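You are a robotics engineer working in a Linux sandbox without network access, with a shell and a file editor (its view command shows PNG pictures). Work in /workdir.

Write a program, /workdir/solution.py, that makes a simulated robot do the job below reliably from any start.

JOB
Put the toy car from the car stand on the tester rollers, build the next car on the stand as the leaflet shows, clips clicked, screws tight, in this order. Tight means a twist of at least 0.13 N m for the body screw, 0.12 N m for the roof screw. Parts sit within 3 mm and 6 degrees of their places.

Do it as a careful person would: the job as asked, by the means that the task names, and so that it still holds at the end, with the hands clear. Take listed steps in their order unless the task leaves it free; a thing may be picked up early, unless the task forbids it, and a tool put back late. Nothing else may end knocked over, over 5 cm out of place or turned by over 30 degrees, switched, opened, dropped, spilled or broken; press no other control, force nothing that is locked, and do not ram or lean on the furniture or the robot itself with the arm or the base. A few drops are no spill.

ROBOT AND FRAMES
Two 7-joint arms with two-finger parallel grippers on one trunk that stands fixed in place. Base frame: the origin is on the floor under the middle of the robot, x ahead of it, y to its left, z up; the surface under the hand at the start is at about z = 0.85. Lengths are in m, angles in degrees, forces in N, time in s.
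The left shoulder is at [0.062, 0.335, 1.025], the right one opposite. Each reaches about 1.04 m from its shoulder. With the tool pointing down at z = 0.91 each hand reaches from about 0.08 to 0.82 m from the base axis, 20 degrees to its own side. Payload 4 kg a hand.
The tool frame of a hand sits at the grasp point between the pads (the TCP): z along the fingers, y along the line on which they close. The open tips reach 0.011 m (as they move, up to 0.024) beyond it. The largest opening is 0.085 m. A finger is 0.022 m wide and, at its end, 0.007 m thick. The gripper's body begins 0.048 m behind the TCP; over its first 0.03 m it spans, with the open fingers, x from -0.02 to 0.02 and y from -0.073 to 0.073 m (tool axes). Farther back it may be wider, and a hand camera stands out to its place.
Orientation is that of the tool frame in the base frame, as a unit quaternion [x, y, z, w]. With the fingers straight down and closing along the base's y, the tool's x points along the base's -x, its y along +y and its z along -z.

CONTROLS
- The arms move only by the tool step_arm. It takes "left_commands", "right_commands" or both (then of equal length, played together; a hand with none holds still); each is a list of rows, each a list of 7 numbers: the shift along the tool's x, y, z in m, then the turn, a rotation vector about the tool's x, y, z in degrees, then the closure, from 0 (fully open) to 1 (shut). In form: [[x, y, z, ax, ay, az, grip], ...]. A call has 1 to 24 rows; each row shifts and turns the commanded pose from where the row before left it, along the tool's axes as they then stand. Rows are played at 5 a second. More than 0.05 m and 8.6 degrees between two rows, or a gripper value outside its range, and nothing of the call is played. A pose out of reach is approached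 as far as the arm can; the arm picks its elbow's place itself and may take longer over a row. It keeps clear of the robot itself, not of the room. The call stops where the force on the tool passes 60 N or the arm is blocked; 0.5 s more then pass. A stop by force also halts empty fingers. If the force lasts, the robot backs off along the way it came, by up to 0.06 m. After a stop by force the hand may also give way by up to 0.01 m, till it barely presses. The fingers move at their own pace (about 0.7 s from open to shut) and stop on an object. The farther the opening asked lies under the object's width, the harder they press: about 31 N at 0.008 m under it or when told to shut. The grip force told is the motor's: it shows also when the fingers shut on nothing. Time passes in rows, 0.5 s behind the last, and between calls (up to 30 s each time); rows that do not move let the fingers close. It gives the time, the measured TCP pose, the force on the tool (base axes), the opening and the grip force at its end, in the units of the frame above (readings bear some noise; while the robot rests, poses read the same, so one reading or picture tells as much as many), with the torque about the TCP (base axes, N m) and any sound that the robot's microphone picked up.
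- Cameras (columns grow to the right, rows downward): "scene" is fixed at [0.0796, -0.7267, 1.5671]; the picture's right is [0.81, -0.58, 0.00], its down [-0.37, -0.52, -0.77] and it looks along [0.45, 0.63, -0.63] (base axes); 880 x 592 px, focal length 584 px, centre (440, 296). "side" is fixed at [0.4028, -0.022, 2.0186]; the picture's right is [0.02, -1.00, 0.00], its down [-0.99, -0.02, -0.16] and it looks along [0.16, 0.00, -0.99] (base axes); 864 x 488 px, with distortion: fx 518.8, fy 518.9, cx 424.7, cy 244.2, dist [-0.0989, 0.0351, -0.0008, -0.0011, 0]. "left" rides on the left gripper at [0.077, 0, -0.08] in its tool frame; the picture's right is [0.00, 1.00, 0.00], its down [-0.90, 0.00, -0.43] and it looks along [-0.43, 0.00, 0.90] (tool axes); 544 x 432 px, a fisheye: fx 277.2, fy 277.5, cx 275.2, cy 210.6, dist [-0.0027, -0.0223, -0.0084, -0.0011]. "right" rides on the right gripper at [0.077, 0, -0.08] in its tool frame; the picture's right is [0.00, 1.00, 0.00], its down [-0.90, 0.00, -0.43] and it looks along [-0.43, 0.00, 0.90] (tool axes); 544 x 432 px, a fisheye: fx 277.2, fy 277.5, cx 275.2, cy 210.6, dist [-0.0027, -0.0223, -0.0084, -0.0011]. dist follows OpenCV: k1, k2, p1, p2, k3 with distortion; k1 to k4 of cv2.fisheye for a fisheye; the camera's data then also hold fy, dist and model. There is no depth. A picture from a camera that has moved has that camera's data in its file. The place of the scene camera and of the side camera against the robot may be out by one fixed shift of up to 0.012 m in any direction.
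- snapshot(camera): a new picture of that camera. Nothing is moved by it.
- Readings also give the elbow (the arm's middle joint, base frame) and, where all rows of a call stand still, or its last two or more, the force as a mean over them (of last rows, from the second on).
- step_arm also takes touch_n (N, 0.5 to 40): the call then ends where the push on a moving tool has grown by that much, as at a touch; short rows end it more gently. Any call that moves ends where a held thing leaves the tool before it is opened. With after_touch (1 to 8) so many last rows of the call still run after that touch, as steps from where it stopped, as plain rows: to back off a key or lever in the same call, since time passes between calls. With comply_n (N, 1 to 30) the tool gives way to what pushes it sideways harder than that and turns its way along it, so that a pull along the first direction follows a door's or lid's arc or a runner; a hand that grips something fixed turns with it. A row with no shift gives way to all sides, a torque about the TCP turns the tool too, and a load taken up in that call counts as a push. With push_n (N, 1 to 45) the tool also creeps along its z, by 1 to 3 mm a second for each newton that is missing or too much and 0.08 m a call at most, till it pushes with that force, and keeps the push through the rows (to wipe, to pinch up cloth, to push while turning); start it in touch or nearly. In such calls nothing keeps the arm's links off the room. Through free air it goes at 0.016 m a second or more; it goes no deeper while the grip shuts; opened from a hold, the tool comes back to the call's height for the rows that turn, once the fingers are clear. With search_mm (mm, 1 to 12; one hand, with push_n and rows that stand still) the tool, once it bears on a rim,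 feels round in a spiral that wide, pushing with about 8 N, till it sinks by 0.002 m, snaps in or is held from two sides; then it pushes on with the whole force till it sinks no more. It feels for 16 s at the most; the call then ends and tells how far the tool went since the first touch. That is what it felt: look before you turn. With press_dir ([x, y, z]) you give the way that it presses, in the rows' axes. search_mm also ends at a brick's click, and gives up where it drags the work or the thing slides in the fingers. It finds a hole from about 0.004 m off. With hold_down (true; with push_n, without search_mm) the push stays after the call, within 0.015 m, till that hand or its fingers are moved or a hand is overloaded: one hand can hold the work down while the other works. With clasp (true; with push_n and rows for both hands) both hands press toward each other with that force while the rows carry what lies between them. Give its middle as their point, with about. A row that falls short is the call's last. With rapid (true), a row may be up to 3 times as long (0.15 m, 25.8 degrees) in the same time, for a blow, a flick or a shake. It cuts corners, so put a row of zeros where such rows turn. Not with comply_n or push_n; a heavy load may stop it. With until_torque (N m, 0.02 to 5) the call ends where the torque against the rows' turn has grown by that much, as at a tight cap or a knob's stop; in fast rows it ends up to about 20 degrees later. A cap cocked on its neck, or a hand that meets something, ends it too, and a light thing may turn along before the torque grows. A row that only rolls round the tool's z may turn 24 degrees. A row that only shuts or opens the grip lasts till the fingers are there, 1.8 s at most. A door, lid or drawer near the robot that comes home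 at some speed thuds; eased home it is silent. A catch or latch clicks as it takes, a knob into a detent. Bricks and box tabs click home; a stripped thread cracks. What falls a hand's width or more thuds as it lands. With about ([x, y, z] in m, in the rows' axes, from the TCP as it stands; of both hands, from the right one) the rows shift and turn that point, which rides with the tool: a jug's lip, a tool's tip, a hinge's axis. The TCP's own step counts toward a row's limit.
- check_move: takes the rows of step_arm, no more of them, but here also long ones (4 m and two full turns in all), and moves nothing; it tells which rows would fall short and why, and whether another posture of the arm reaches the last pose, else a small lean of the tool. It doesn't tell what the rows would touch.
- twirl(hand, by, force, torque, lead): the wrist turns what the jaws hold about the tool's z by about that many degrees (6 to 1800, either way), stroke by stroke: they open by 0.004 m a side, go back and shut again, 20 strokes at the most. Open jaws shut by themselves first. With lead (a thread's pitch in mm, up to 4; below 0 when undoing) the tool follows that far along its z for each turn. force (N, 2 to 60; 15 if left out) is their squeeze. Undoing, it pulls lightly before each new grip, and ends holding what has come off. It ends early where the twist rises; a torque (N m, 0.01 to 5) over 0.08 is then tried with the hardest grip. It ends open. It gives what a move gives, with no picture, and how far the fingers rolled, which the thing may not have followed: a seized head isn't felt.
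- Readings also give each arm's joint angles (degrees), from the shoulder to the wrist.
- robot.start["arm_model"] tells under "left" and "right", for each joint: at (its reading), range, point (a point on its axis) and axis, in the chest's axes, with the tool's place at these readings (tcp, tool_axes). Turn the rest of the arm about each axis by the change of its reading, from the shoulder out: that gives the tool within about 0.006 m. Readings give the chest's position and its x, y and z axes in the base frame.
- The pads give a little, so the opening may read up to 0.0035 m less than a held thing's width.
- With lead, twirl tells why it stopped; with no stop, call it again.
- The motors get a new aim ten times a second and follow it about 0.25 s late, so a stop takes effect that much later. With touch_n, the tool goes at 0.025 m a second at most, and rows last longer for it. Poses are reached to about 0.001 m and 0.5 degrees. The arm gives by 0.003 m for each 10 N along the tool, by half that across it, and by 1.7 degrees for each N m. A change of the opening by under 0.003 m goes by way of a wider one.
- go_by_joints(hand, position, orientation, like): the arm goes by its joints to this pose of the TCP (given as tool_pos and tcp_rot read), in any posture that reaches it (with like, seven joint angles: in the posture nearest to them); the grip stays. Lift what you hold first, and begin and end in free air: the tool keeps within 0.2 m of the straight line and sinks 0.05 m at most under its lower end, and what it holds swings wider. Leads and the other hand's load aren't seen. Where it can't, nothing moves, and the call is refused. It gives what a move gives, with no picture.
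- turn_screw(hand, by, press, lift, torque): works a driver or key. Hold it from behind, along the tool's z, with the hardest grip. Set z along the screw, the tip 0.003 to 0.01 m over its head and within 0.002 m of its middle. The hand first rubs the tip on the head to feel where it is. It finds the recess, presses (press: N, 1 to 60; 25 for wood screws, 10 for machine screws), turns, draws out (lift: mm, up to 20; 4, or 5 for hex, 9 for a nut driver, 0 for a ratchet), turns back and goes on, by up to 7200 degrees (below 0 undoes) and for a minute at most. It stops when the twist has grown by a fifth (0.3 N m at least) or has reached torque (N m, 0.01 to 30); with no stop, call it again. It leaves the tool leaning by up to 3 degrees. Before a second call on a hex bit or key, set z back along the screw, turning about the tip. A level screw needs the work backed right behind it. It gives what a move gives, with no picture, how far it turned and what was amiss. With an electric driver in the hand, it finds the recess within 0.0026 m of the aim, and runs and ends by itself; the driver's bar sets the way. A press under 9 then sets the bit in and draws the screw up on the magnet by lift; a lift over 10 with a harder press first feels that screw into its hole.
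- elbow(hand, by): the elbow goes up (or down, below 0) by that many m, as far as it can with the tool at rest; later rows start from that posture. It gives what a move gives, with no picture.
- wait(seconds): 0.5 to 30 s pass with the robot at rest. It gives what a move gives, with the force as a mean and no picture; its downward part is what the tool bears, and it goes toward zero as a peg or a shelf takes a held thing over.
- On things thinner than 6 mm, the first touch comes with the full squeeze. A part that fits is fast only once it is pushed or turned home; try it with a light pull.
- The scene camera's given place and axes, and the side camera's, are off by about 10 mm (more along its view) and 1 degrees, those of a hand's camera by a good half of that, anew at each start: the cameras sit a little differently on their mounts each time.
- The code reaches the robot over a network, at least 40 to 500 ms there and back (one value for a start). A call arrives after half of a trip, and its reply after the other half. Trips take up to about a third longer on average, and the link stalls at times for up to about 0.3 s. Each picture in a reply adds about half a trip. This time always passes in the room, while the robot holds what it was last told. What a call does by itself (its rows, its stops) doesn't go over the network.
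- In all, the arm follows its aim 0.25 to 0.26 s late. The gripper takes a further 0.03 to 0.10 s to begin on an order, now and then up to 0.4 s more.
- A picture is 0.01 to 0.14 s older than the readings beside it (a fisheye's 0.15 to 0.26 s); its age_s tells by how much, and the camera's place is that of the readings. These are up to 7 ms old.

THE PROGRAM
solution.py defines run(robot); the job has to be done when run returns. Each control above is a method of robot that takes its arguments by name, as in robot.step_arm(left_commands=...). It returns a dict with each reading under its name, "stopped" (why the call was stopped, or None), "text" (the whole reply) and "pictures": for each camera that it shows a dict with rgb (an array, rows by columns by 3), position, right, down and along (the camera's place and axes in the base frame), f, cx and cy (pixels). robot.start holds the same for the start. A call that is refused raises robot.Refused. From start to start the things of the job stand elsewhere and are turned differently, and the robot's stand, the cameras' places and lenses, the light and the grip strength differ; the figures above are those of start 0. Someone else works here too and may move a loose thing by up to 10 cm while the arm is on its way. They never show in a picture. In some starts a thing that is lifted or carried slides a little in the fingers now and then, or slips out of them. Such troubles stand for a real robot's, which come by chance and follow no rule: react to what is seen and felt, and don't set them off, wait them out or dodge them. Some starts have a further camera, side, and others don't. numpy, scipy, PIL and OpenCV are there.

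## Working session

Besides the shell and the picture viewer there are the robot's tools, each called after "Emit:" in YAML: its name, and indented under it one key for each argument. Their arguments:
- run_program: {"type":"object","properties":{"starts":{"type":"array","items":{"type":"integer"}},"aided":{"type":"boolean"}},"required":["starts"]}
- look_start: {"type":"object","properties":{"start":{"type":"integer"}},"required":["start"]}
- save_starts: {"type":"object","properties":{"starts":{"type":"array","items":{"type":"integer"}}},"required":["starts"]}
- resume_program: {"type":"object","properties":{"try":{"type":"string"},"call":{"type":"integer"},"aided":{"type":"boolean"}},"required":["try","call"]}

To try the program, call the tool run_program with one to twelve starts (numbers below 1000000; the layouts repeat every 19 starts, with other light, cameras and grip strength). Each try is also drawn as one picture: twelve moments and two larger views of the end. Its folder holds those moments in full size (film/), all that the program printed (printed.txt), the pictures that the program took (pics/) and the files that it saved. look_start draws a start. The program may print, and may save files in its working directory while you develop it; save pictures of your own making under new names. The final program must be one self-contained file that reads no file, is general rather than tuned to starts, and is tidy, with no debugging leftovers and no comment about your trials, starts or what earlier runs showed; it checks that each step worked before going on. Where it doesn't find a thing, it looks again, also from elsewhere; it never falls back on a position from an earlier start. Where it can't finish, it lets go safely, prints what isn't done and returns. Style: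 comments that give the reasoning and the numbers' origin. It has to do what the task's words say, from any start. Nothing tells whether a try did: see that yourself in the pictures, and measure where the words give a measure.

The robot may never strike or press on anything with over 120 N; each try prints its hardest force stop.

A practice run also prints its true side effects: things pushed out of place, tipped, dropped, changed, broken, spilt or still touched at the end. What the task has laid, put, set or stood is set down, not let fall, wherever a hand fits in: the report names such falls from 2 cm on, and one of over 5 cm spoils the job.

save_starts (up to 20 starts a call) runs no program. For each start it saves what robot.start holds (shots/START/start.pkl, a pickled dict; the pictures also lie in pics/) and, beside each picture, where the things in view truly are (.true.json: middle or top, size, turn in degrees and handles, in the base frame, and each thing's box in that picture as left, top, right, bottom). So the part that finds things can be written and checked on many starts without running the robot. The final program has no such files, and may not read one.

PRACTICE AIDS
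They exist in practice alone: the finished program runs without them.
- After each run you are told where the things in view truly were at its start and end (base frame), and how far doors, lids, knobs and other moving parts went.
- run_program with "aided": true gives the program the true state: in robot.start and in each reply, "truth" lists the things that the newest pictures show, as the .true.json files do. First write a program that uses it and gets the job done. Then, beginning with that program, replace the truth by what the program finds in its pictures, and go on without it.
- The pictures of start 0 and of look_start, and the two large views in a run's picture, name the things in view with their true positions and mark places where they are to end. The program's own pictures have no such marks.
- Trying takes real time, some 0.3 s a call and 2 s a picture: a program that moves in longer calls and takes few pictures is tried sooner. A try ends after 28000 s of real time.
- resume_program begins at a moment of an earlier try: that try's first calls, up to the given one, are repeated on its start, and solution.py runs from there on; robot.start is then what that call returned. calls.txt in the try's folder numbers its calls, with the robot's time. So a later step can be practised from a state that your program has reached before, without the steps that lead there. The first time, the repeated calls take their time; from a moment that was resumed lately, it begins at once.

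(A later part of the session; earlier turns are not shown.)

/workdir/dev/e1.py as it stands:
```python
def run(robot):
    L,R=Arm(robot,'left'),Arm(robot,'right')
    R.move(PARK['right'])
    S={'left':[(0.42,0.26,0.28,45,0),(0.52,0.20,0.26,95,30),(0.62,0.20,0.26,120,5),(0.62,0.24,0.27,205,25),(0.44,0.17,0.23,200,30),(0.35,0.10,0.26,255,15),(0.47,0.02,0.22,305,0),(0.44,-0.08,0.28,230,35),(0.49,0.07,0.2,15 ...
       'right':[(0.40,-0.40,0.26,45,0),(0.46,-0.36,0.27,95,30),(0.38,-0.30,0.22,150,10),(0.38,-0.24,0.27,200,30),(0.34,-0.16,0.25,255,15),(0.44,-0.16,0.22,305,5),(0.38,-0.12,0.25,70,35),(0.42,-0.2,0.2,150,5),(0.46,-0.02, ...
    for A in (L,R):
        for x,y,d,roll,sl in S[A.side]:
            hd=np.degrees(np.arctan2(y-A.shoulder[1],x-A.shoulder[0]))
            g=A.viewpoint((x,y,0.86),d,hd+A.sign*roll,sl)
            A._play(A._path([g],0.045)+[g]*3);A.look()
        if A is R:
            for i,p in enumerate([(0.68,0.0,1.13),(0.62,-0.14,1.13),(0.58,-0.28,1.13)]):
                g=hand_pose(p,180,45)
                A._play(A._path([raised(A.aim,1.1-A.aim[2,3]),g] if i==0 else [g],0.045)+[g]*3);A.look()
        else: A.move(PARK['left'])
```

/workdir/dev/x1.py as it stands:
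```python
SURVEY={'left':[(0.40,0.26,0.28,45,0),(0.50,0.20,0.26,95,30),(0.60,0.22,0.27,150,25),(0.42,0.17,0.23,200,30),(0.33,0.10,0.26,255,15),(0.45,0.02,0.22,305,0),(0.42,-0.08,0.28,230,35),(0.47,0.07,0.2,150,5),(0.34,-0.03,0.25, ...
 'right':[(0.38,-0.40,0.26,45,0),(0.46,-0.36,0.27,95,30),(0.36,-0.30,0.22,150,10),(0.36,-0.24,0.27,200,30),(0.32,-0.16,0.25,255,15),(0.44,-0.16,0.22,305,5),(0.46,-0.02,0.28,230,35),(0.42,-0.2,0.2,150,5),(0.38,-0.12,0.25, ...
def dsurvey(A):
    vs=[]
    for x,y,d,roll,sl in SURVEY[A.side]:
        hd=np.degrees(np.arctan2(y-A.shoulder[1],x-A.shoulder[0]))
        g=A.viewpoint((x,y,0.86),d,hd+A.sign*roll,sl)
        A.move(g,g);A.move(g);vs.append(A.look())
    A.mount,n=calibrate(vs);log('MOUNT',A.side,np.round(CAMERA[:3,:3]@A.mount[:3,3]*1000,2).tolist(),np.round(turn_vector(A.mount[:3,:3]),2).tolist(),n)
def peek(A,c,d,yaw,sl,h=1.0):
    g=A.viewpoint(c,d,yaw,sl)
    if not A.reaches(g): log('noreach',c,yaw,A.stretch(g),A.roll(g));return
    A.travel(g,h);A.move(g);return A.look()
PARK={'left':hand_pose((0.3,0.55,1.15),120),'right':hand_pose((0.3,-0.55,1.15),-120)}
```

```bash
cd /workdir; ls; ls dev dev/src; wc -l dev/src/* dev/*.py; cat dev/mk.sh
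```

```text
dev
pics
runs
shots
solution.py
start0
dev:
a.png
b.png
ba.py
c.png
camlib.py
e1.py
e1_old012.py
e1_old016.py
hook.py
lg.sh
lib0.py
lib1.py
mk.sh
mounts.pkl
sheet.py
src
sum2.py
t1.py
t2.py
t3.py
t4.py
t5.py
truth.py
vdev.py
x0.py
x1.py

dev/src:
10_geometry.py
20_shapes.py
30_vision.py
35_calibration.py
37_finding.py
40_arm.py
  191 dev/src/10_geometry.py
   72 dev/src/20_shapes.py
  237 dev/src/30_vision.py
   69 dev/src/35_calibration.py
  218 dev/src/37_finding.py
  169 dev/src/40_arm.py
   45 dev/ba.py
   57 dev/camlib.py
   15 dev/e1.py
   15 dev/e1_old012.py
   83 dev/e1_old016.py
   27 dev/hook.py
   47 dev/lib0.py
  109 dev/lib1.py
   19 dev/sheet.py
   19 dev/sum2.py
   17 dev/t1.py
   29 dev/t2.py
   14 dev/t3.py
   10 dev/t4.py
    8 dev/t5.py
   16 dev/truth.py
   54 dev/vdev.py
   40 dev/x0.py
   14 dev/x1.py
 1594 total
cd /workdir; cat dev/src/[1-4]*.py dev/hook.py dev/x0.py dev/x1.py dev/e1.py > solution.py
```

```bash
cd /workdir; cat dev/src/10_geometry.py dev/src/20_shapes.py
```

```text
import functools
import itertools

import cv2
import numpy as np
from scipy.optimize import least_squares
from scipy.spatial.transform import Rotation

MM = 0.001
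UP = np.array([0.0, 0.0, 1.0])


# ----------------------------------------------------------------------------
# Poses are 4 x 4 matrices, in metres.
# ----------------------------------------------------------------------------

def turn(vector):
    """The rotation matrix of a rotation vector given in degrees."""
    return Rotation.from_rotvec(np.radians(vector)).as_matrix()


def turn_vector(rot):
    return np.degrees(Rotation.from_matrix(rot).as_rotvec())


def frame(point=(0, 0, 0), rot=None, yaw=0.0):
    pose = np.eye(4)
    pose[:3, :3] = turn([0, 0, yaw]) if rot is None else rot
    pose[:3, 3] = point
    return pose


def offset(x=0.0, y=0.0, z=0.0, yaw=0.0):
    """A pose given in millimetres and degrees."""
    return frame(np.array([x, y, z]) * MM, yaw=yaw)


def inverse(pose):
    return frame(-pose[:3, :3].T @ pose[:3, 3], pose[:3, :3].T)


def apply(pose, points):
    return np.asarray(points, float) @ pose[:3, :3].T + pose[:3, 3]


def shifted(pose, shift):
    return frame(pose[:3, 3] + shift, pose[:3, :3])


def raised(pose, height):
    return shifted(pose, UP * height)


def yaw_of(pose):
    return np.degrees(np.arctan2(pose[1, 0] - pose[0, 1], pose[0, 0] + pose[1, 1]))


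def tilt_of(pose):
    return np.degrees(np.arccos(np.clip(pose[2, 2], -1, 1)))


def upright(pose):
    return tilt_of(pose) < 25


def wrap(angle, period=360.0):
    return (angle + period / 2) % period - period / 2


def unit(vectors):
    return vectors / (np.linalg.norm(vectors, axis=-1, keepdims=True) + 1e-12)


def first(pair):
    return pair[0]


def flat_distance(a, b):
    return np.hypot(a[0] - b[0], a[1] - b[1])


class Shape:
    """A thing's outline, in millimetres in its own frame.

    boxes: (x0, x1, y0, y1, z0, z1). rods: (axis, centre, radius, from, to),
    the centre given in the two other coordinates. marks: lines of points that
    show on the surface. cores: boxes that only hide what lies behind them.
    """

    STEP = 2 * MM  # between edge samples: some 4 pixels in a close view

    def __init__(self, boxes=(), rods=(), marks=(), cores=()):
        self.boxes = np.array([*boxes, *cores], float).reshape(-1, 3, 2) * MM
        self.rods = [(axis, np.array(centre) * MM, radius * MM, low * MM, high * MM)
                     for axis, centre, radius, low, high in rods]
        lines = [np.array(mark, float) * MM for mark in marks]
        self.hulls = [np.array(list(itertools.product(*box))) for box in self.boxes]
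        for corners in self.hulls[:len(boxes)]:
            lines += [corners[[i, i | bit]] for i in range(8) for bit in (1, 2, 4) if not i & bit]
        for axis, centre, radius, low, high in rods:
            rims = [np.array(circle(axis, centre, radius, end)) * MM for end in (low, high)]
            lines += rims
            self.hulls.append(np.vstack(rims))
        samples = [self._sample(line) for line in lines] or [(np.zeros((0, 3)),) * 2]
        self.points, self.tangents = (np.vstack(part) for part in zip(*samples))
        self.corners = np.vstack(self.hulls or lines)
        self.low, self.high = self.corners.min(0), self.corners.max(0)
        self.middle = (self.low + self.high) / 2
        self.radius = np.linalg.norm(self.high - self.low) / 2

    def _sample(self, line):
        legs = np.diff(line, axis=0)
        ends = np.cumsum(np.linalg.norm(legs, axis=1))
        count = max(1, int(round(ends[-1] / self.STEP)))
        at = (np.arange(count) + 0.5) * ends[-1] / count
        leg = np.searchsorted(ends, at)
        return line[leg + 1] - unit(legs[leg]) * (ends[leg] - at)[:, None], unit(legs[leg])

    def edges(self, eye):
        """Edge samples and their tangents, with the rods' flanks as seen from eye."""
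        points, tangents = [self.points], [self.tangents]
        for axis, centre, radius, low, high in self.rods:
            away = np.delete(eye, axis) - centre
            share = radius / max(np.linalg.norm(away), radius)
            along, across = unit(away), unit(np.array([-away[1], away[0]]))
            for side in (-1, 1):
                foot = centre + radius * (share * along + side * np.sqrt(1 - share ** 2) * across)
                flank = self._sample(np.array([np.insert(foot, axis, end) for end in (low, high)]))
                points.append(flank[0])
                tangents.append(flank[1])
        return np.vstack(points), np.vstack(tangents)

    def distance(self, points):
        """From each point to the solid; below 0 inside it."""
        gaps = [np.maximum(box[:, 0] - points, points - box[:, 1]) for box in self.boxes]
        for axis, centre, radius, low, high in self.rods:
            across = np.linalg.norm(np.delete(points, axis, axis=1) - centre, axis=1) - radius
            gaps.append(np.stack([across, np.maximum(low - points[:, axis], points[:, axis] - high)], 1))
        return np.min([np.linalg.norm(np.maximum(gap, 0), axis=1) + np.minimum(gap.max(1), 0) for gap in gaps], 0)

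    def filling(self, step, inset=0.0):
        """Points that fill the solid, at most step apart, out to inset under its surface."""
        def spaced(low, high):
            margin = min(inset, (high - low) / 3)
            return np.linspace(low + margin, high - margin, int(np.ceil((high - low) / step)) + 1)

        points = [point for box in self.boxes for point in itertools.product(*(spaced(*side) for side in box))]
        for axis, centre, radius, low, high in self.rods:
            angles = np.linspace(0, 2 * np.pi, max(4, int(2 * np.pi * radius / step)), endpoint=False)
            ring = centre + max(radius - inset, 0) * np.stack([np.cos(angles), np.sin(angles)], 1)
            points += [np.insert(spot, axis, level) for spot in ring for level in spaced(low, high)]
        return np.array(points)

    def hides(self, eye, points, skin=0.15 * MM):
        """Which of the points the solid, shrunk by skin, hides from eye."""
        ray = points - eye
        ray[np.abs(ray) < 1e-9] = 1e-9
        near = (self.boxes[:, :, 0] + skin - eye) / ray[:, None]
        far = (self.boxes[:, :, 1] - skin - eye) / ray[:, None]
        enter, leave = np.minimum(near, far).max(2), np.maximum(near, far).min(2)
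        hidden = ((enter < leave) & (enter < 1) & (leave > 0)).any(1)
        for axis, centre, radius, low, high in self.rods:
            start, way = np.delete(eye, axis) - centre, np.delete(ray, axis, axis=1)
            a, b = (way * way).sum(1), way @ start
            root = np.sqrt(np.maximum(b * b - a * (start @ start - (radius - skin) ** 2), 0))
            near = (low + skin - eye[axis]) / ray[:, axis]
            far = (high - skin - eye[axis]) / ray[:, axis]
            enter = np.maximum((-b - root) / a, np.minimum(near, far))
            leave = np.minimum((-b + root) / a, np.maximum(near, far))
            hidden |= (enter < leave) & (enter < 1) & (leave > 0)
        return hidden


def circle(axis, centre, radius, level):
    angles = np.linspace(0, 2 * np.pi, 25)
    return [np.insert(np.array(centre) + radius * np.array([np.cos(a), np.sin(a)]), axis, level)
            for a in angles]


def block(width, length, low, high, x=0.0, y=0.0):
    return (x - width / 2, x + width / 2, y - length / 2, y + length / 2, low, high)


def lifted(marks, y, z):
    return [np.array(mark) + (0, y, z) for mark in marks]


def outline(width, length, z, x=0.0, y=0.0):
    return [(x + i * width / 2, y + j * length / 2, z)
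            for i, j in ((-1, -1), (1, -1), (1, 1), (-1, 1), (-1, -1))]


# ----------------------------------------------------------------------------
# The things of the job, measured in calibrated close-up pictures. Each frame
# has its origin under the middle of the thing, y to the car's rear, z up.
# ----------------------------------------------------------------------------

DECK = 5.3  # the chassis's top face, on which the parts sit
PEG_TOP = 14.0
FRONT_POST, REAR_POST = -28.9, 65.9
PEGS = {"front axle": (0, -48.3), "dashboard": (0, -11.8), "horn": (0, 1.0),
        "left seat": (13.2, 19.5), "right seat": (-13.2, 19.5), "motor axle": (0, 47.3)}
PEG_SIZES = {"front axle": (10, 5), "dashboard": (21.5, 4), "horn": (14, 5),
             "left seat": (6.5, 6.5), "right seat": (6.5, 6.5), "motor axle": (18, 3.5)}

CHASSIS = Shape(
    boxes=[*(block(*PEG_SIZES[name], DECK, PEG_TOP, *PEGS[name]) for name in PEGS),
           block(3, 39.3, 2, 13.5, 27.5, 1.5), block(3, 39.3, 2, 13.5, -27.5, 1.5),
           block(15, 55.3, 0, 2, 33, 1.6), block(15, 55.3, 0, 2, -33, 1.6)],
    rods=[(2, (0, FRONT_POST), 4.2, DECK, 28), (2, (0, REAR_POST), 4.2, DECK, 28)],
    marks=[*([(x, -62, DECK), (x, 71, DECK)] for x in (-25.3, 25.3)),
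           *([(-18, y, 2), (18, y, 2)] for y in (-82.4, 82.4))],
    cores=[block(50, 133, 0, DECK, 0, 4.5), block(50, 164, 0, 2)])

STAND = Shape(
    boxes=[block(50, 4, -4, 7, 0, 88.3), block(50, 4, -4, 7, 0, -88.3),
           block(2, 28, -4, 4, 43.3), block(2, 28, -4, 4, -43.3)],
    marks=[*([(x, -86, 0), (x, 86, 0)] for x in (-25, 25)),
           *([(25 * i, 14 * j, 0), (42 * i, 14 * j, 0)] for i in (-1, 1) for j in (-1, 1))],
    cores=[block(50, 172, -4, 0), block(84, 28, -4, 0)])


def axle_shape(width, length, height, y):
    return Shape(boxes=[block(width, length, 0, height)],
                 rods=[(0, (y, 4), 17, 31, 41), (0, (y, 4), 17, -41, -31)])


MOTOR_AXLE = axle_shape(36, 22, 20, 4)
FRONT_AXLE = axle_shape(30, 14, 18, 0)
HORN = Shape(boxes=[block(30, 12, 0, 16)])
BALLAST = Shape(rods=[(2, (0, 0), 9.5, 0, 16)], marks=[circle(2, (0, 0), 5.5, 16)])
SEAT = Shape(boxes=[block(19, 20, 0, 18), block(19, 5, 18, 35, 0, 7.5)])
DASHBOARD = Shape(boxes=[block(44, 9, 0, 35)], rods=[(1, (12, 27.5), 7, 6, 8.5)])
SCREW = Shape(rods=[(2, (0, 0), 7.5, 17, 28), (2, (0, 0), 2.4, 0.5, 17)])

ROOF_MARKS = [*([(x, -15, 7), (x, 15, 7)] for x in (-28.3, 28.3)),
              *([(-21, y, 7), (21, y, 7)] for y in (-22.6, 22.6)),
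              *([(-14, y - 6.5, 7), (0, y, 7), (14, y - 6.5, 7)] for y in (-7.7, -4.9)),
              circle(2, (0, 6.4), 3.3, 7)]
ROOF = Shape(marks=ROOF_MARKS, cores=[block(56.6, 45, 4.5, 7), block(56.6, 30, 0, 7)])

# The body is rounded, so only its windows, cabin roof and screw holes give true edges.
BOSS_TOP, CABIN_TOP = 37.5, 51.0
ROOF_PLACE = (0, 18.2, 47.0)
BODY_MARKS = [[(-24, -18, 36.6), (24, -18, 36.6)], [(-24, 50.6, 37), (24, 50.6, 37)],
              *(circle(2, (0, y), 3.3, BOSS_TOP) for y in (FRONT_POST, REAR_POST))]
BODY_CORES = [block(80, 130, 0, 24), block(56, 162, 0, 20), block(58, 130, 24, 35.5, 0, 6),
              block(51, 45.5, 36, CABIN_TOP, 0, 15.9)]
BODY = Shape(marks=[*BODY_MARKS, outline(51, 45.5, CABIN_TOP, 0, 15.9), circle(2, (0, 24.6), 3.3, CABIN_TOP)],
             cores=BODY_CORES)
CAR = Shape(marks=[*BODY_MARKS[:2], *lifted(ROOF_MARKS[:-1], *ROOF_PLACE[1:])],
            cores=[*BODY_CORES, block(56.6, 45, 48, 54, 0, ROOF_PLACE[1])])

# The tester's frame lies on the bench, with its control box toward -y.
ROLLER_TOP = 49.0
TESTER_CORES = [block(14, 194, 0, 61, -57.5), block(14, 194, 0, 61, 57.5), block(126, 80, 0, 35, 0, -140)]
TESTER = Shape(marks=[*(outline(14, 194, 61, x) for x in (-57.5, 57.5)),
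                      *([(-48, y, 46.5), (48, y, 46.5)] for y in (-73, -25.5, 25.5, 73))],
               cores=TESTER_CORES)

# The electric driver is not used, but it stands 0.21 m tall among the things.
DRIVER_CAP = (2, (0, 0), 18, 180, 208)
DRIVER = Shape(rods=[DRIVER_CAP], cores=[block(32, 32, 0, 180)])
```

```bash
cd /workdir; cat dev/src/30_vision.py dev/src/35_calibration.py
```

```text
# ----------------------------------------------------------------------------
# Pictures, and fitting a shape's edges to them.
# ----------------------------------------------------------------------------

# The hand camera's nominal place in the tool frame (its axes: right, down, along).
CAMERA = frame([0.077, 0, -0.08], turn([0, -25.5, 0]) @ turn([0, 0, 90]))


def finger_reach(width):
    """How far the tips stand beyond the TCP: 11 mm open, 24 mm shut, on a 57 mm link."""
    return 0.024 - 0.057 + np.sqrt(0.057 ** 2 - ((width - 0.012) / 2) ** 2)


def hand_shape(width):
    """The fingers and, roughly, the linkage behind them, as far as they block the view."""
    inner, tip = width / 2 / MM, finger_reach(width) / MM
    return Shape(cores=[(-12, 12, inner, inner + 14, tip - 45, tip),
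                        (-12, 12, -inner - 14, -inner, tip - 45, tip),
                        (-20, 20, inner - 6, inner + 36, -70, tip - 38),
                        (-20, 20, -inner - 36, 6 - inner, -70, tip - 38),
                        (-22, 22, -75, 75, -150, -40)])


# Hue in degrees, saturation and value, each from low to high, once the light's cast is taken out.
COLOURS = {"red": ((-10, 8), (0.33, 1), (0.3, 2)),
           "brown": ((9, 24), (0.3, 0.65), (0.08, 0.8)),
           "orange": ((15, 28), (0.5, 1), (0.3, 2)),
           "tan": ((33, 50), (0.18, 0.37), (0.15, 2)),
           "yellow": ((41, 60), (0.45, 1), (0.3, 2)),
           "green": ((128, 155), (0.33, 0.7), (0.15, 2)),
           "teal": ((175, 202), (0.28, 0.6), (0.15, 0.75)),
           "blue": ((199, 222), (0.52, 1), (0.25, 2)),
           "dark": ((-360, 360), (0, 0.3), (0, 0.37)),
           "black": ((-360, 360), (0, 0.4), (0, 0.22)),
           "white": ((-360, 360), (0, 0.12), (0.75, 2)),
           "grey": ((-360, 360), (0, 0.19), (0, 2))}

FAINT_EDGE = 0.03  # contrast per pixel that stands clear of the cameras' noise


class View:
    """One picture of a hand's fisheye camera."""

    def __init__(self, picture, tcp, width, mount):
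        # The camera's axes are told with more digits than the tool's quaternion.
        axes = np.array([picture["right"], picture["down"], picture["along"]], float).T
        self.tool = frame(tcp, Rotation.from_matrix(axes).as_matrix() @ CAMERA[:3, :3].T)
        self.nominal = self.tool @ CAMERA
        self.focal = np.array([picture["f"], picture.get("fy", picture["f"])])
        self.centre = np.array([picture["cx"], picture["cy"]])
        self.lens = np.array(picture["dist"], float)[:4]
        self.rgb = np.asarray(picture["rgb"])[:, :, :3]
        self.size = np.array(self.rgb.shape[1::-1])
        self.hand = hand_shape(width)
        self.tone = cv2.GaussianBlur(self.rgb.astype(np.float32) / 255, (0, 0), 0.6)
        self.maps = {}
        self.mount(mount)

    def mount(self, error):
        """Set the camera's true place, given the error of its mount."""
        self.pose = self.nominal @ error
        self.eye = self.pose[:3, 3]

    def _bend(self, angle):
        k, square = self.lens, angle * angle
        return 1 + square * (k[0] + square * (k[1] + square * (k[2] + square * k[3])))

    def project(self, points):
        local = (points - self.eye) @ self.pose[:3, :3]
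        radius = np.hypot(local[..., 0], local[..., 1]) + 1e-12
        angle = np.minimum(np.arctan2(radius, local[..., 2]), 1.4)
        return local[..., :2] * (angle * self._bend(angle) / radius)[..., None] * self.focal + self.centre

    def local_rays(self, pixels):
        plane = (np.asarray(pixels, float) - self.centre) / self.focal
        bent = np.linalg.norm(plane, axis=-1) + 1e-12
        angle = bent
        for _ in range(6):
            angle = np.minimum(bent / self._bend(angle), 1.4)
        return np.concatenate([plane * (np.sin(angle) / bent)[..., None], np.cos(angle)[..., None]], -1)

    def on_level(self, pixels, z):
        """Where the pixels' rays meet the level z."""
        rays = self.local_rays(pixels) @ self.pose[:3, :3].T
        return self.eye + rays * ((z - self.eye[2]) / np.minimum(rays[..., 2], -0.05))[..., None]

    def in_frame(self, pixels):
        # The fisheye's image circle ends about one radian off its axis.
        return (((pixels > 3) & (pixels < self.size - 3)).all(-1)
                & (np.linalg.norm((pixels - self.centre) / self.focal, axis=-1) < 0.97))

    def sees(self, points, others=()):
        """Which points are in the picture and hidden neither by the hand nor by the others."""
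        points = np.atleast_2d(points)
        seen = self.in_frame(self.project(points))
        for shape, pose in [(self.hand, self.tool), *others]:
            back = inverse(pose)
            seen &= ~shape.hides(apply(back, self.eye), apply(back, points))
        return seen

    def edges(self, shape, pose, others=()):
        """The shape's visible edge samples: points, their pixels, and normals in the picture."""
        points, tangents = shape.edges(apply(inverse(pose), self.eye))
        points, tangents = apply(pose, points), tangents @ pose[:3, :3].T
        pixels = self.project(points)
        along = self.project(points + tangents * MM) - pixels
        scale = self.focal[0] * MM / np.linalg.norm(points - self.eye, axis=1)
        # An edge seen end-on has no direction in the picture.
        keep = self.sees(points, [(shape, pose), *others]) & (np.linalg.norm(along, axis=1) > 0.3 * scale)
        return points[keep], pixels[keep], unit(along[keep])[:, ::-1] * [1, -1]

    def read(self, image, pixels):
        grid = pixels.reshape(-1, pixels.shape[-2], 2).astype(np.float32)
        values = cv2.remap(image, grid[..., 0], grid[..., 1], cv2.INTER_LINEAR,
                           borderMode=cv2.BORDER_REPLICATE)
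        return values.reshape(pixels.shape[:-1] + image.shape[2:])

    def clear(self):
        """1 where a pixel shows the room, 0 where it shows the hand or lies outside the image circle."""
        pixels = np.stack(np.meshgrid(*(np.arange(4, side, 8) for side in self.size)), -1)
        points = apply(self.pose, 0.2 * self.local_rays(pixels)).reshape(-1, 3)
        seen = self.sees(points).reshape(pixels.shape[:2]).astype(np.float32)
        return cv2.resize(cv2.erode(seen, np.ones((3, 3)), borderValue=0), tuple(self.size))

    def hsv(self):
        # Most of what is in view is grey or white, which gives the cast. Burnt-out white has none.
        brightest, dimmest = self.tone.max(2), self.tone.min(2)
        grey = self.tone[(brightest > 0.25) & (brightest < 0.95) & (dimmest > 0.75 * brightest)]
        cast = np.median(grey / grey.mean(1, keepdims=True), 0) if len(grey) else np.ones(3)
        share = np.clip((1 - dimmest) / 0.2, 0, 1)[..., None]
        hsv = cv2.cvtColor((self.tone / cast ** share).astype(np.float32), cv2.COLOR_RGB2HSV)
        hsv[..., 0] = wrap(hsv[..., 0] - 120) + 120
        hsv[..., 2] /= np.percentile(hsv[..., 2][self.clear > 0.5], 92)  # the white bench counts as 1
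        return hsv

    def likeness(self, colour):
        """How well each pixel has the colour, 0 to 1."""
        if colour not in self.maps:
            low, high = np.array(COLOURS[colour], np.float32).T
            inside = np.minimum(self.hsv - low, high - self.hsv) / np.float32([6, 0.08, 0.12])
            likeness = np.clip(inside + 1, 0, 1).prod(2)
            if colour == "grey":
                # Grey and white things show only by being lighter or darker than their ground.
                shade = cv2.cvtColor(self.rgb, cv2.COLOR_RGB2GRAY)
                ratio = (shade + np.float32(20)) / (cv2.medianBlur(shade, 51) + np.float32(20))
                likeness *= cv2.dilate(np.clip(np.abs(np.log(ratio)) / 0.2, 0, 1), np.ones((2, 2)))
            self.maps[colour] = likeness
        return self.maps[colour]

    def edge_map(self):
        """Each pixel's edge as a vector: its clearness, at twice its normal's angle."""
        shade = np.sqrt(self.tone)
        across, down = (cv2.Scharr(shade, -1, *order) / 32 for order in ((1, 0), (0, 1)))
        doubled = np.stack([(across ** 2 - down ** 2).sum(2), (2 * across * down).sum(2)], -1)
        power = (across ** 2 + down ** 2).sum(2, keepdims=True)
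        return cv2.GaussianBlur(doubled * power / (power + FAINT_EDGE ** 2) / (power + 1e-9), (0, 0), 0.7)

    def contrast(self, pixels, normals, reach):
        """Edge strength across each sample, every half pixel out to reach."""
        steps = np.arange(-2 * reach - 1, 2 * reach + 2) / 2
        line = pixels[:, None] + steps[:, None] * normals[:, None]
        aside = normals[:, None, ::-1] * [1, -1]
        profile = sum(self.read(self.tone, line + k * aside) for k in (-1, 0, 1)) / 3
        slope = np.linalg.norm(profile[:, 2:] - profile[:, :-2], axis=2)
        # Dark parts have faint edges; scale by the local brightness, the same along a profile.
        return steps[1:-1], slope / np.sqrt(profile.mean((1, 2)) + 0.05)[:, None]



def find_edges(view, pixels, normals, reach):
    """For each sample, the offset in pixels to the best edge nearby, and how clear that is."""
    steps, strength = view.contrast(pixels, normals, reach + 1)
    peak = (strength[:, 1:-1] >= strength[:, :-2]) & (strength[:, 1:-1] > strength[:, 2:])
    merit = peak * np.sqrt(strength[:, 1:-1]) * np.exp(-0.5 * (steps[1:-1] / (0.7 * reach)) ** 2)
    rows, best = np.arange(len(pixels)), merit.argmax(1)
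    before, at, after = (strength[rows, best + k] for k in range(3))
    fraction = 0.25 * (before - after) / np.minimum(before - 2 * at + after, -1e-6)
    clear = peak[rows, best] * at ** 2 / (at ** 2 + FAINT_EDGE ** 2)
    return steps[best + 1] + np.clip(fraction, -0.25, 0.25), clear


def slide(shape, pose, views, spans, others=()):
    """The pose, shifted by up to spans (mm, along its own axes) to where most of its edges show."""
    shifts = 1.5 * MM * np.array(list(itertools.product(*(np.arange(-(span // 1.5), span // 1.5 + 1) for span in spans))))
    merit = np.zeros(len(shifts))
    for view in views:
        points, pixels, normals = (part[::3] for part in view.edges(shape, pose, others))
        if len(points) > 2:
            drift = np.stack([view.project(points + axis * MM) - pixels for axis in pose[:3, :3].T]) / MM
            doubled = np.stack([normals[:, 0] ** 2 - normals[:, 1] ** 2, 2 * normals.prod(1)], 1)
            merit += np.tensordot(view.read(view.edge_map, pixels + np.tensordot(shifts, drift, 1)), doubled, 2)
    return pose @ frame(shifts[merit.argmax()]) if merit.any() else pose


def fit(shape, pose, views, slack, reaches=(5, 3, 2, 2), others=(), axes=np.eye(3), prior=None):
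    """Refine a pose until the shape's edges lie on edges in the views.

    slack: how far it may stray from prior (default: the first pose), in mm
    along and degrees about axes. Returns the pose and the share of the
    visible edges that were found, 0 to 1.
    """
    prior = pose if prior is None else prior
    stiffness = 1 / (np.array(slack, float) * np.repeat([MM, np.pi / 180], 3)) ** 2
    quality = 0.0
    for reach in reaches:
        middle = apply(pose, shape.middle)
        rows, offsets, weights = [], [], []
        for view in views:
            points, pixels, normals = view.edges(shape, pose, others)
            if len(points) < 3:
                continue
            shift, clear = find_edges(view, pixels, normals, reach)
            pull = np.stack([((view.project(points + axis * 1e-4) - pixels) * normals).sum(1)
                             for axis in np.eye(3)], 1) / 1e-4
            rows.append(np.hstack([pull @ axes, np.cross(points - middle, pull) @ axes]))
            offsets.append(shift)
            weights.append(clear)
        if not rows:
            return pose, 0.0
        rows, offsets, weights = np.vstack(rows), np.concatenate(offsets), np.concatenate(weights)
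        strayed = np.concatenate([(middle - apply(prior, shape.middle)) @ axes,
                                  np.radians(turn_vector(pose[:3, :3] @ prior[:3, :3].T)) @ axes])
        step = np.zeros(6)
        for scale in np.array([0.8, 0.5, 0.35, 0.3]) * reach:
            # Neighbouring samples share their errors, so each counts as one pixel uncertain.
            robust = weights / (1 + ((offsets - rows @ step) / scale) ** 2) ** 2
            step = np.linalg.solve((rows.T * robust) @ rows + np.diag(stiffness),
                                   (rows.T * robust) @ offsets - stiffness * strayed)
        spin = turn(np.degrees(axes @ step[3:]))
        pose = frame(middle + axes @ step[:3] + spin @ (pose[:3, 3] - middle), spin @ pose[:3, :3])
        quality = float(np.mean(weights * np.exp(-0.5 * ((offsets - rows @ step) / 0.8) ** 2)))
    return pose, quality



# ----------------------------------------------------------------------------
# The hand cameras sit up to about 12 mm and 1 degree off their told places,
# far more than the parts' play. Spots seen from several poses give the error.
# ----------------------------------------------------------------------------

BENCH = 0.85


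def square(middle, half):
    """An area, as (x0, x1, y0, y1)."""
    return middle[0] - half, middle[0] + half, middle[1] - half, middle[1] + half


def level_grid(area, cell):
    """The x and y of a grid's cells; x runs along the rows."""
    return np.stack(np.meshgrid(np.arange(*area[:2], cell), np.arange(*area[2:], cell)), -1)


def at_height(flat, z):
    return np.concatenate([flat, np.full(flat.shape[:-1] + (1,), z)], -1)


def landmarks(view):
    """SIFT spots of the view, redrawn as from straight above so that all views look alike."""
    cell, coarse, level = 0.8 * MM, 8, BENCH + 15 * MM
    middle = (view.on_level(view.centre, level) + view.eye) / 2
    grid = at_height(level_grid(square(middle, 0.32), cell), level)
    picture = view.read(cv2.cvtColor(view.rgb, cv2.COLOR_RGB2GRAY), view.project(grid))
    few = grid[::coarse, ::coarse]
    seen = view.sees(few.reshape(-1, 3)).reshape(few.shape[:2]).astype(np.uint8)
    seen = cv2.resize(cv2.erode(seen, np.ones((3, 3))), picture.shape[::-1], interpolation=cv2.INTER_NEAREST)
    sift = cv2.SIFT_create(1500, contrastThreshold=0.02, enable_precise_upscale=True)
    # Large blobs have no sharp middle.
    spots, codes = sift.compute(picture, [spot for spot in sift.detect(picture, seen) if spot.size < 12])
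    if len(spots) < 2:
        return None
    points = grid[0, 0] + at_height(np.array([spot.pt for spot in spots]) * cell, 0.0)
    return points, view.local_rays(view.project(points)), codes


def calibrate(views):
    """The mount's error that makes matched rays meet, and how many pairs then do."""
    marks = [landmarks(view) for view in views]
    pairs = []
    for i, j in itertools.combinations([k for k, mark in enumerate(marks) if mark], 2):
        for best, second in cv2.BFMatcher().knnMatch(marks[i][2], marks[j][2], k=2):
            a, b = best.queryIdx, best.trainIdx
            if best.distance < 0.7 * second.distance and flat_distance(marks[i][0][a], marks[j][0][b]) < 0.05:
                pairs.append((i, j, marks[i][1][a], marks[j][1][b]))
    if len(pairs) < 50:
        return np.eye(4), 0
    first, second, rays_a, rays_b = map(np.array, zip(*pairs))
    nominal = np.array([view.nominal for view in views])

    def misses(x):
        """How far each pair of rays is from sharing a plane, in pixels."""
        poses = nominal @ frame(x[:3] * MM, turn(x[3:]))
        a = np.einsum("nij,nj->ni", poses[first, :3, :3], rays_a)
        b = np.einsum("nij,nj->ni", poses[second, :3, :3], rays_b)
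        base = unit(poses[second, :3, 3] - poses[first, :3, 3])
        spread = np.sqrt((np.cross(base, a) ** 2 + np.cross(base, b) ** 2).sum(1))
        return (np.cross(a, b) * base).sum(1) / spread * views[0].focal[0]

    x = np.zeros(6)
    for scale in (4.0, 0.4):
        x = least_squares(misses, x, loss="cauchy", f_scale=scale, x_scale=[1, 1, 1, 0.2, 0.2, 0.2]).x
    return frame(x[:3] * MM, turn(x[3:])), int((np.abs(misses(x)) < 0.5).sum())
```

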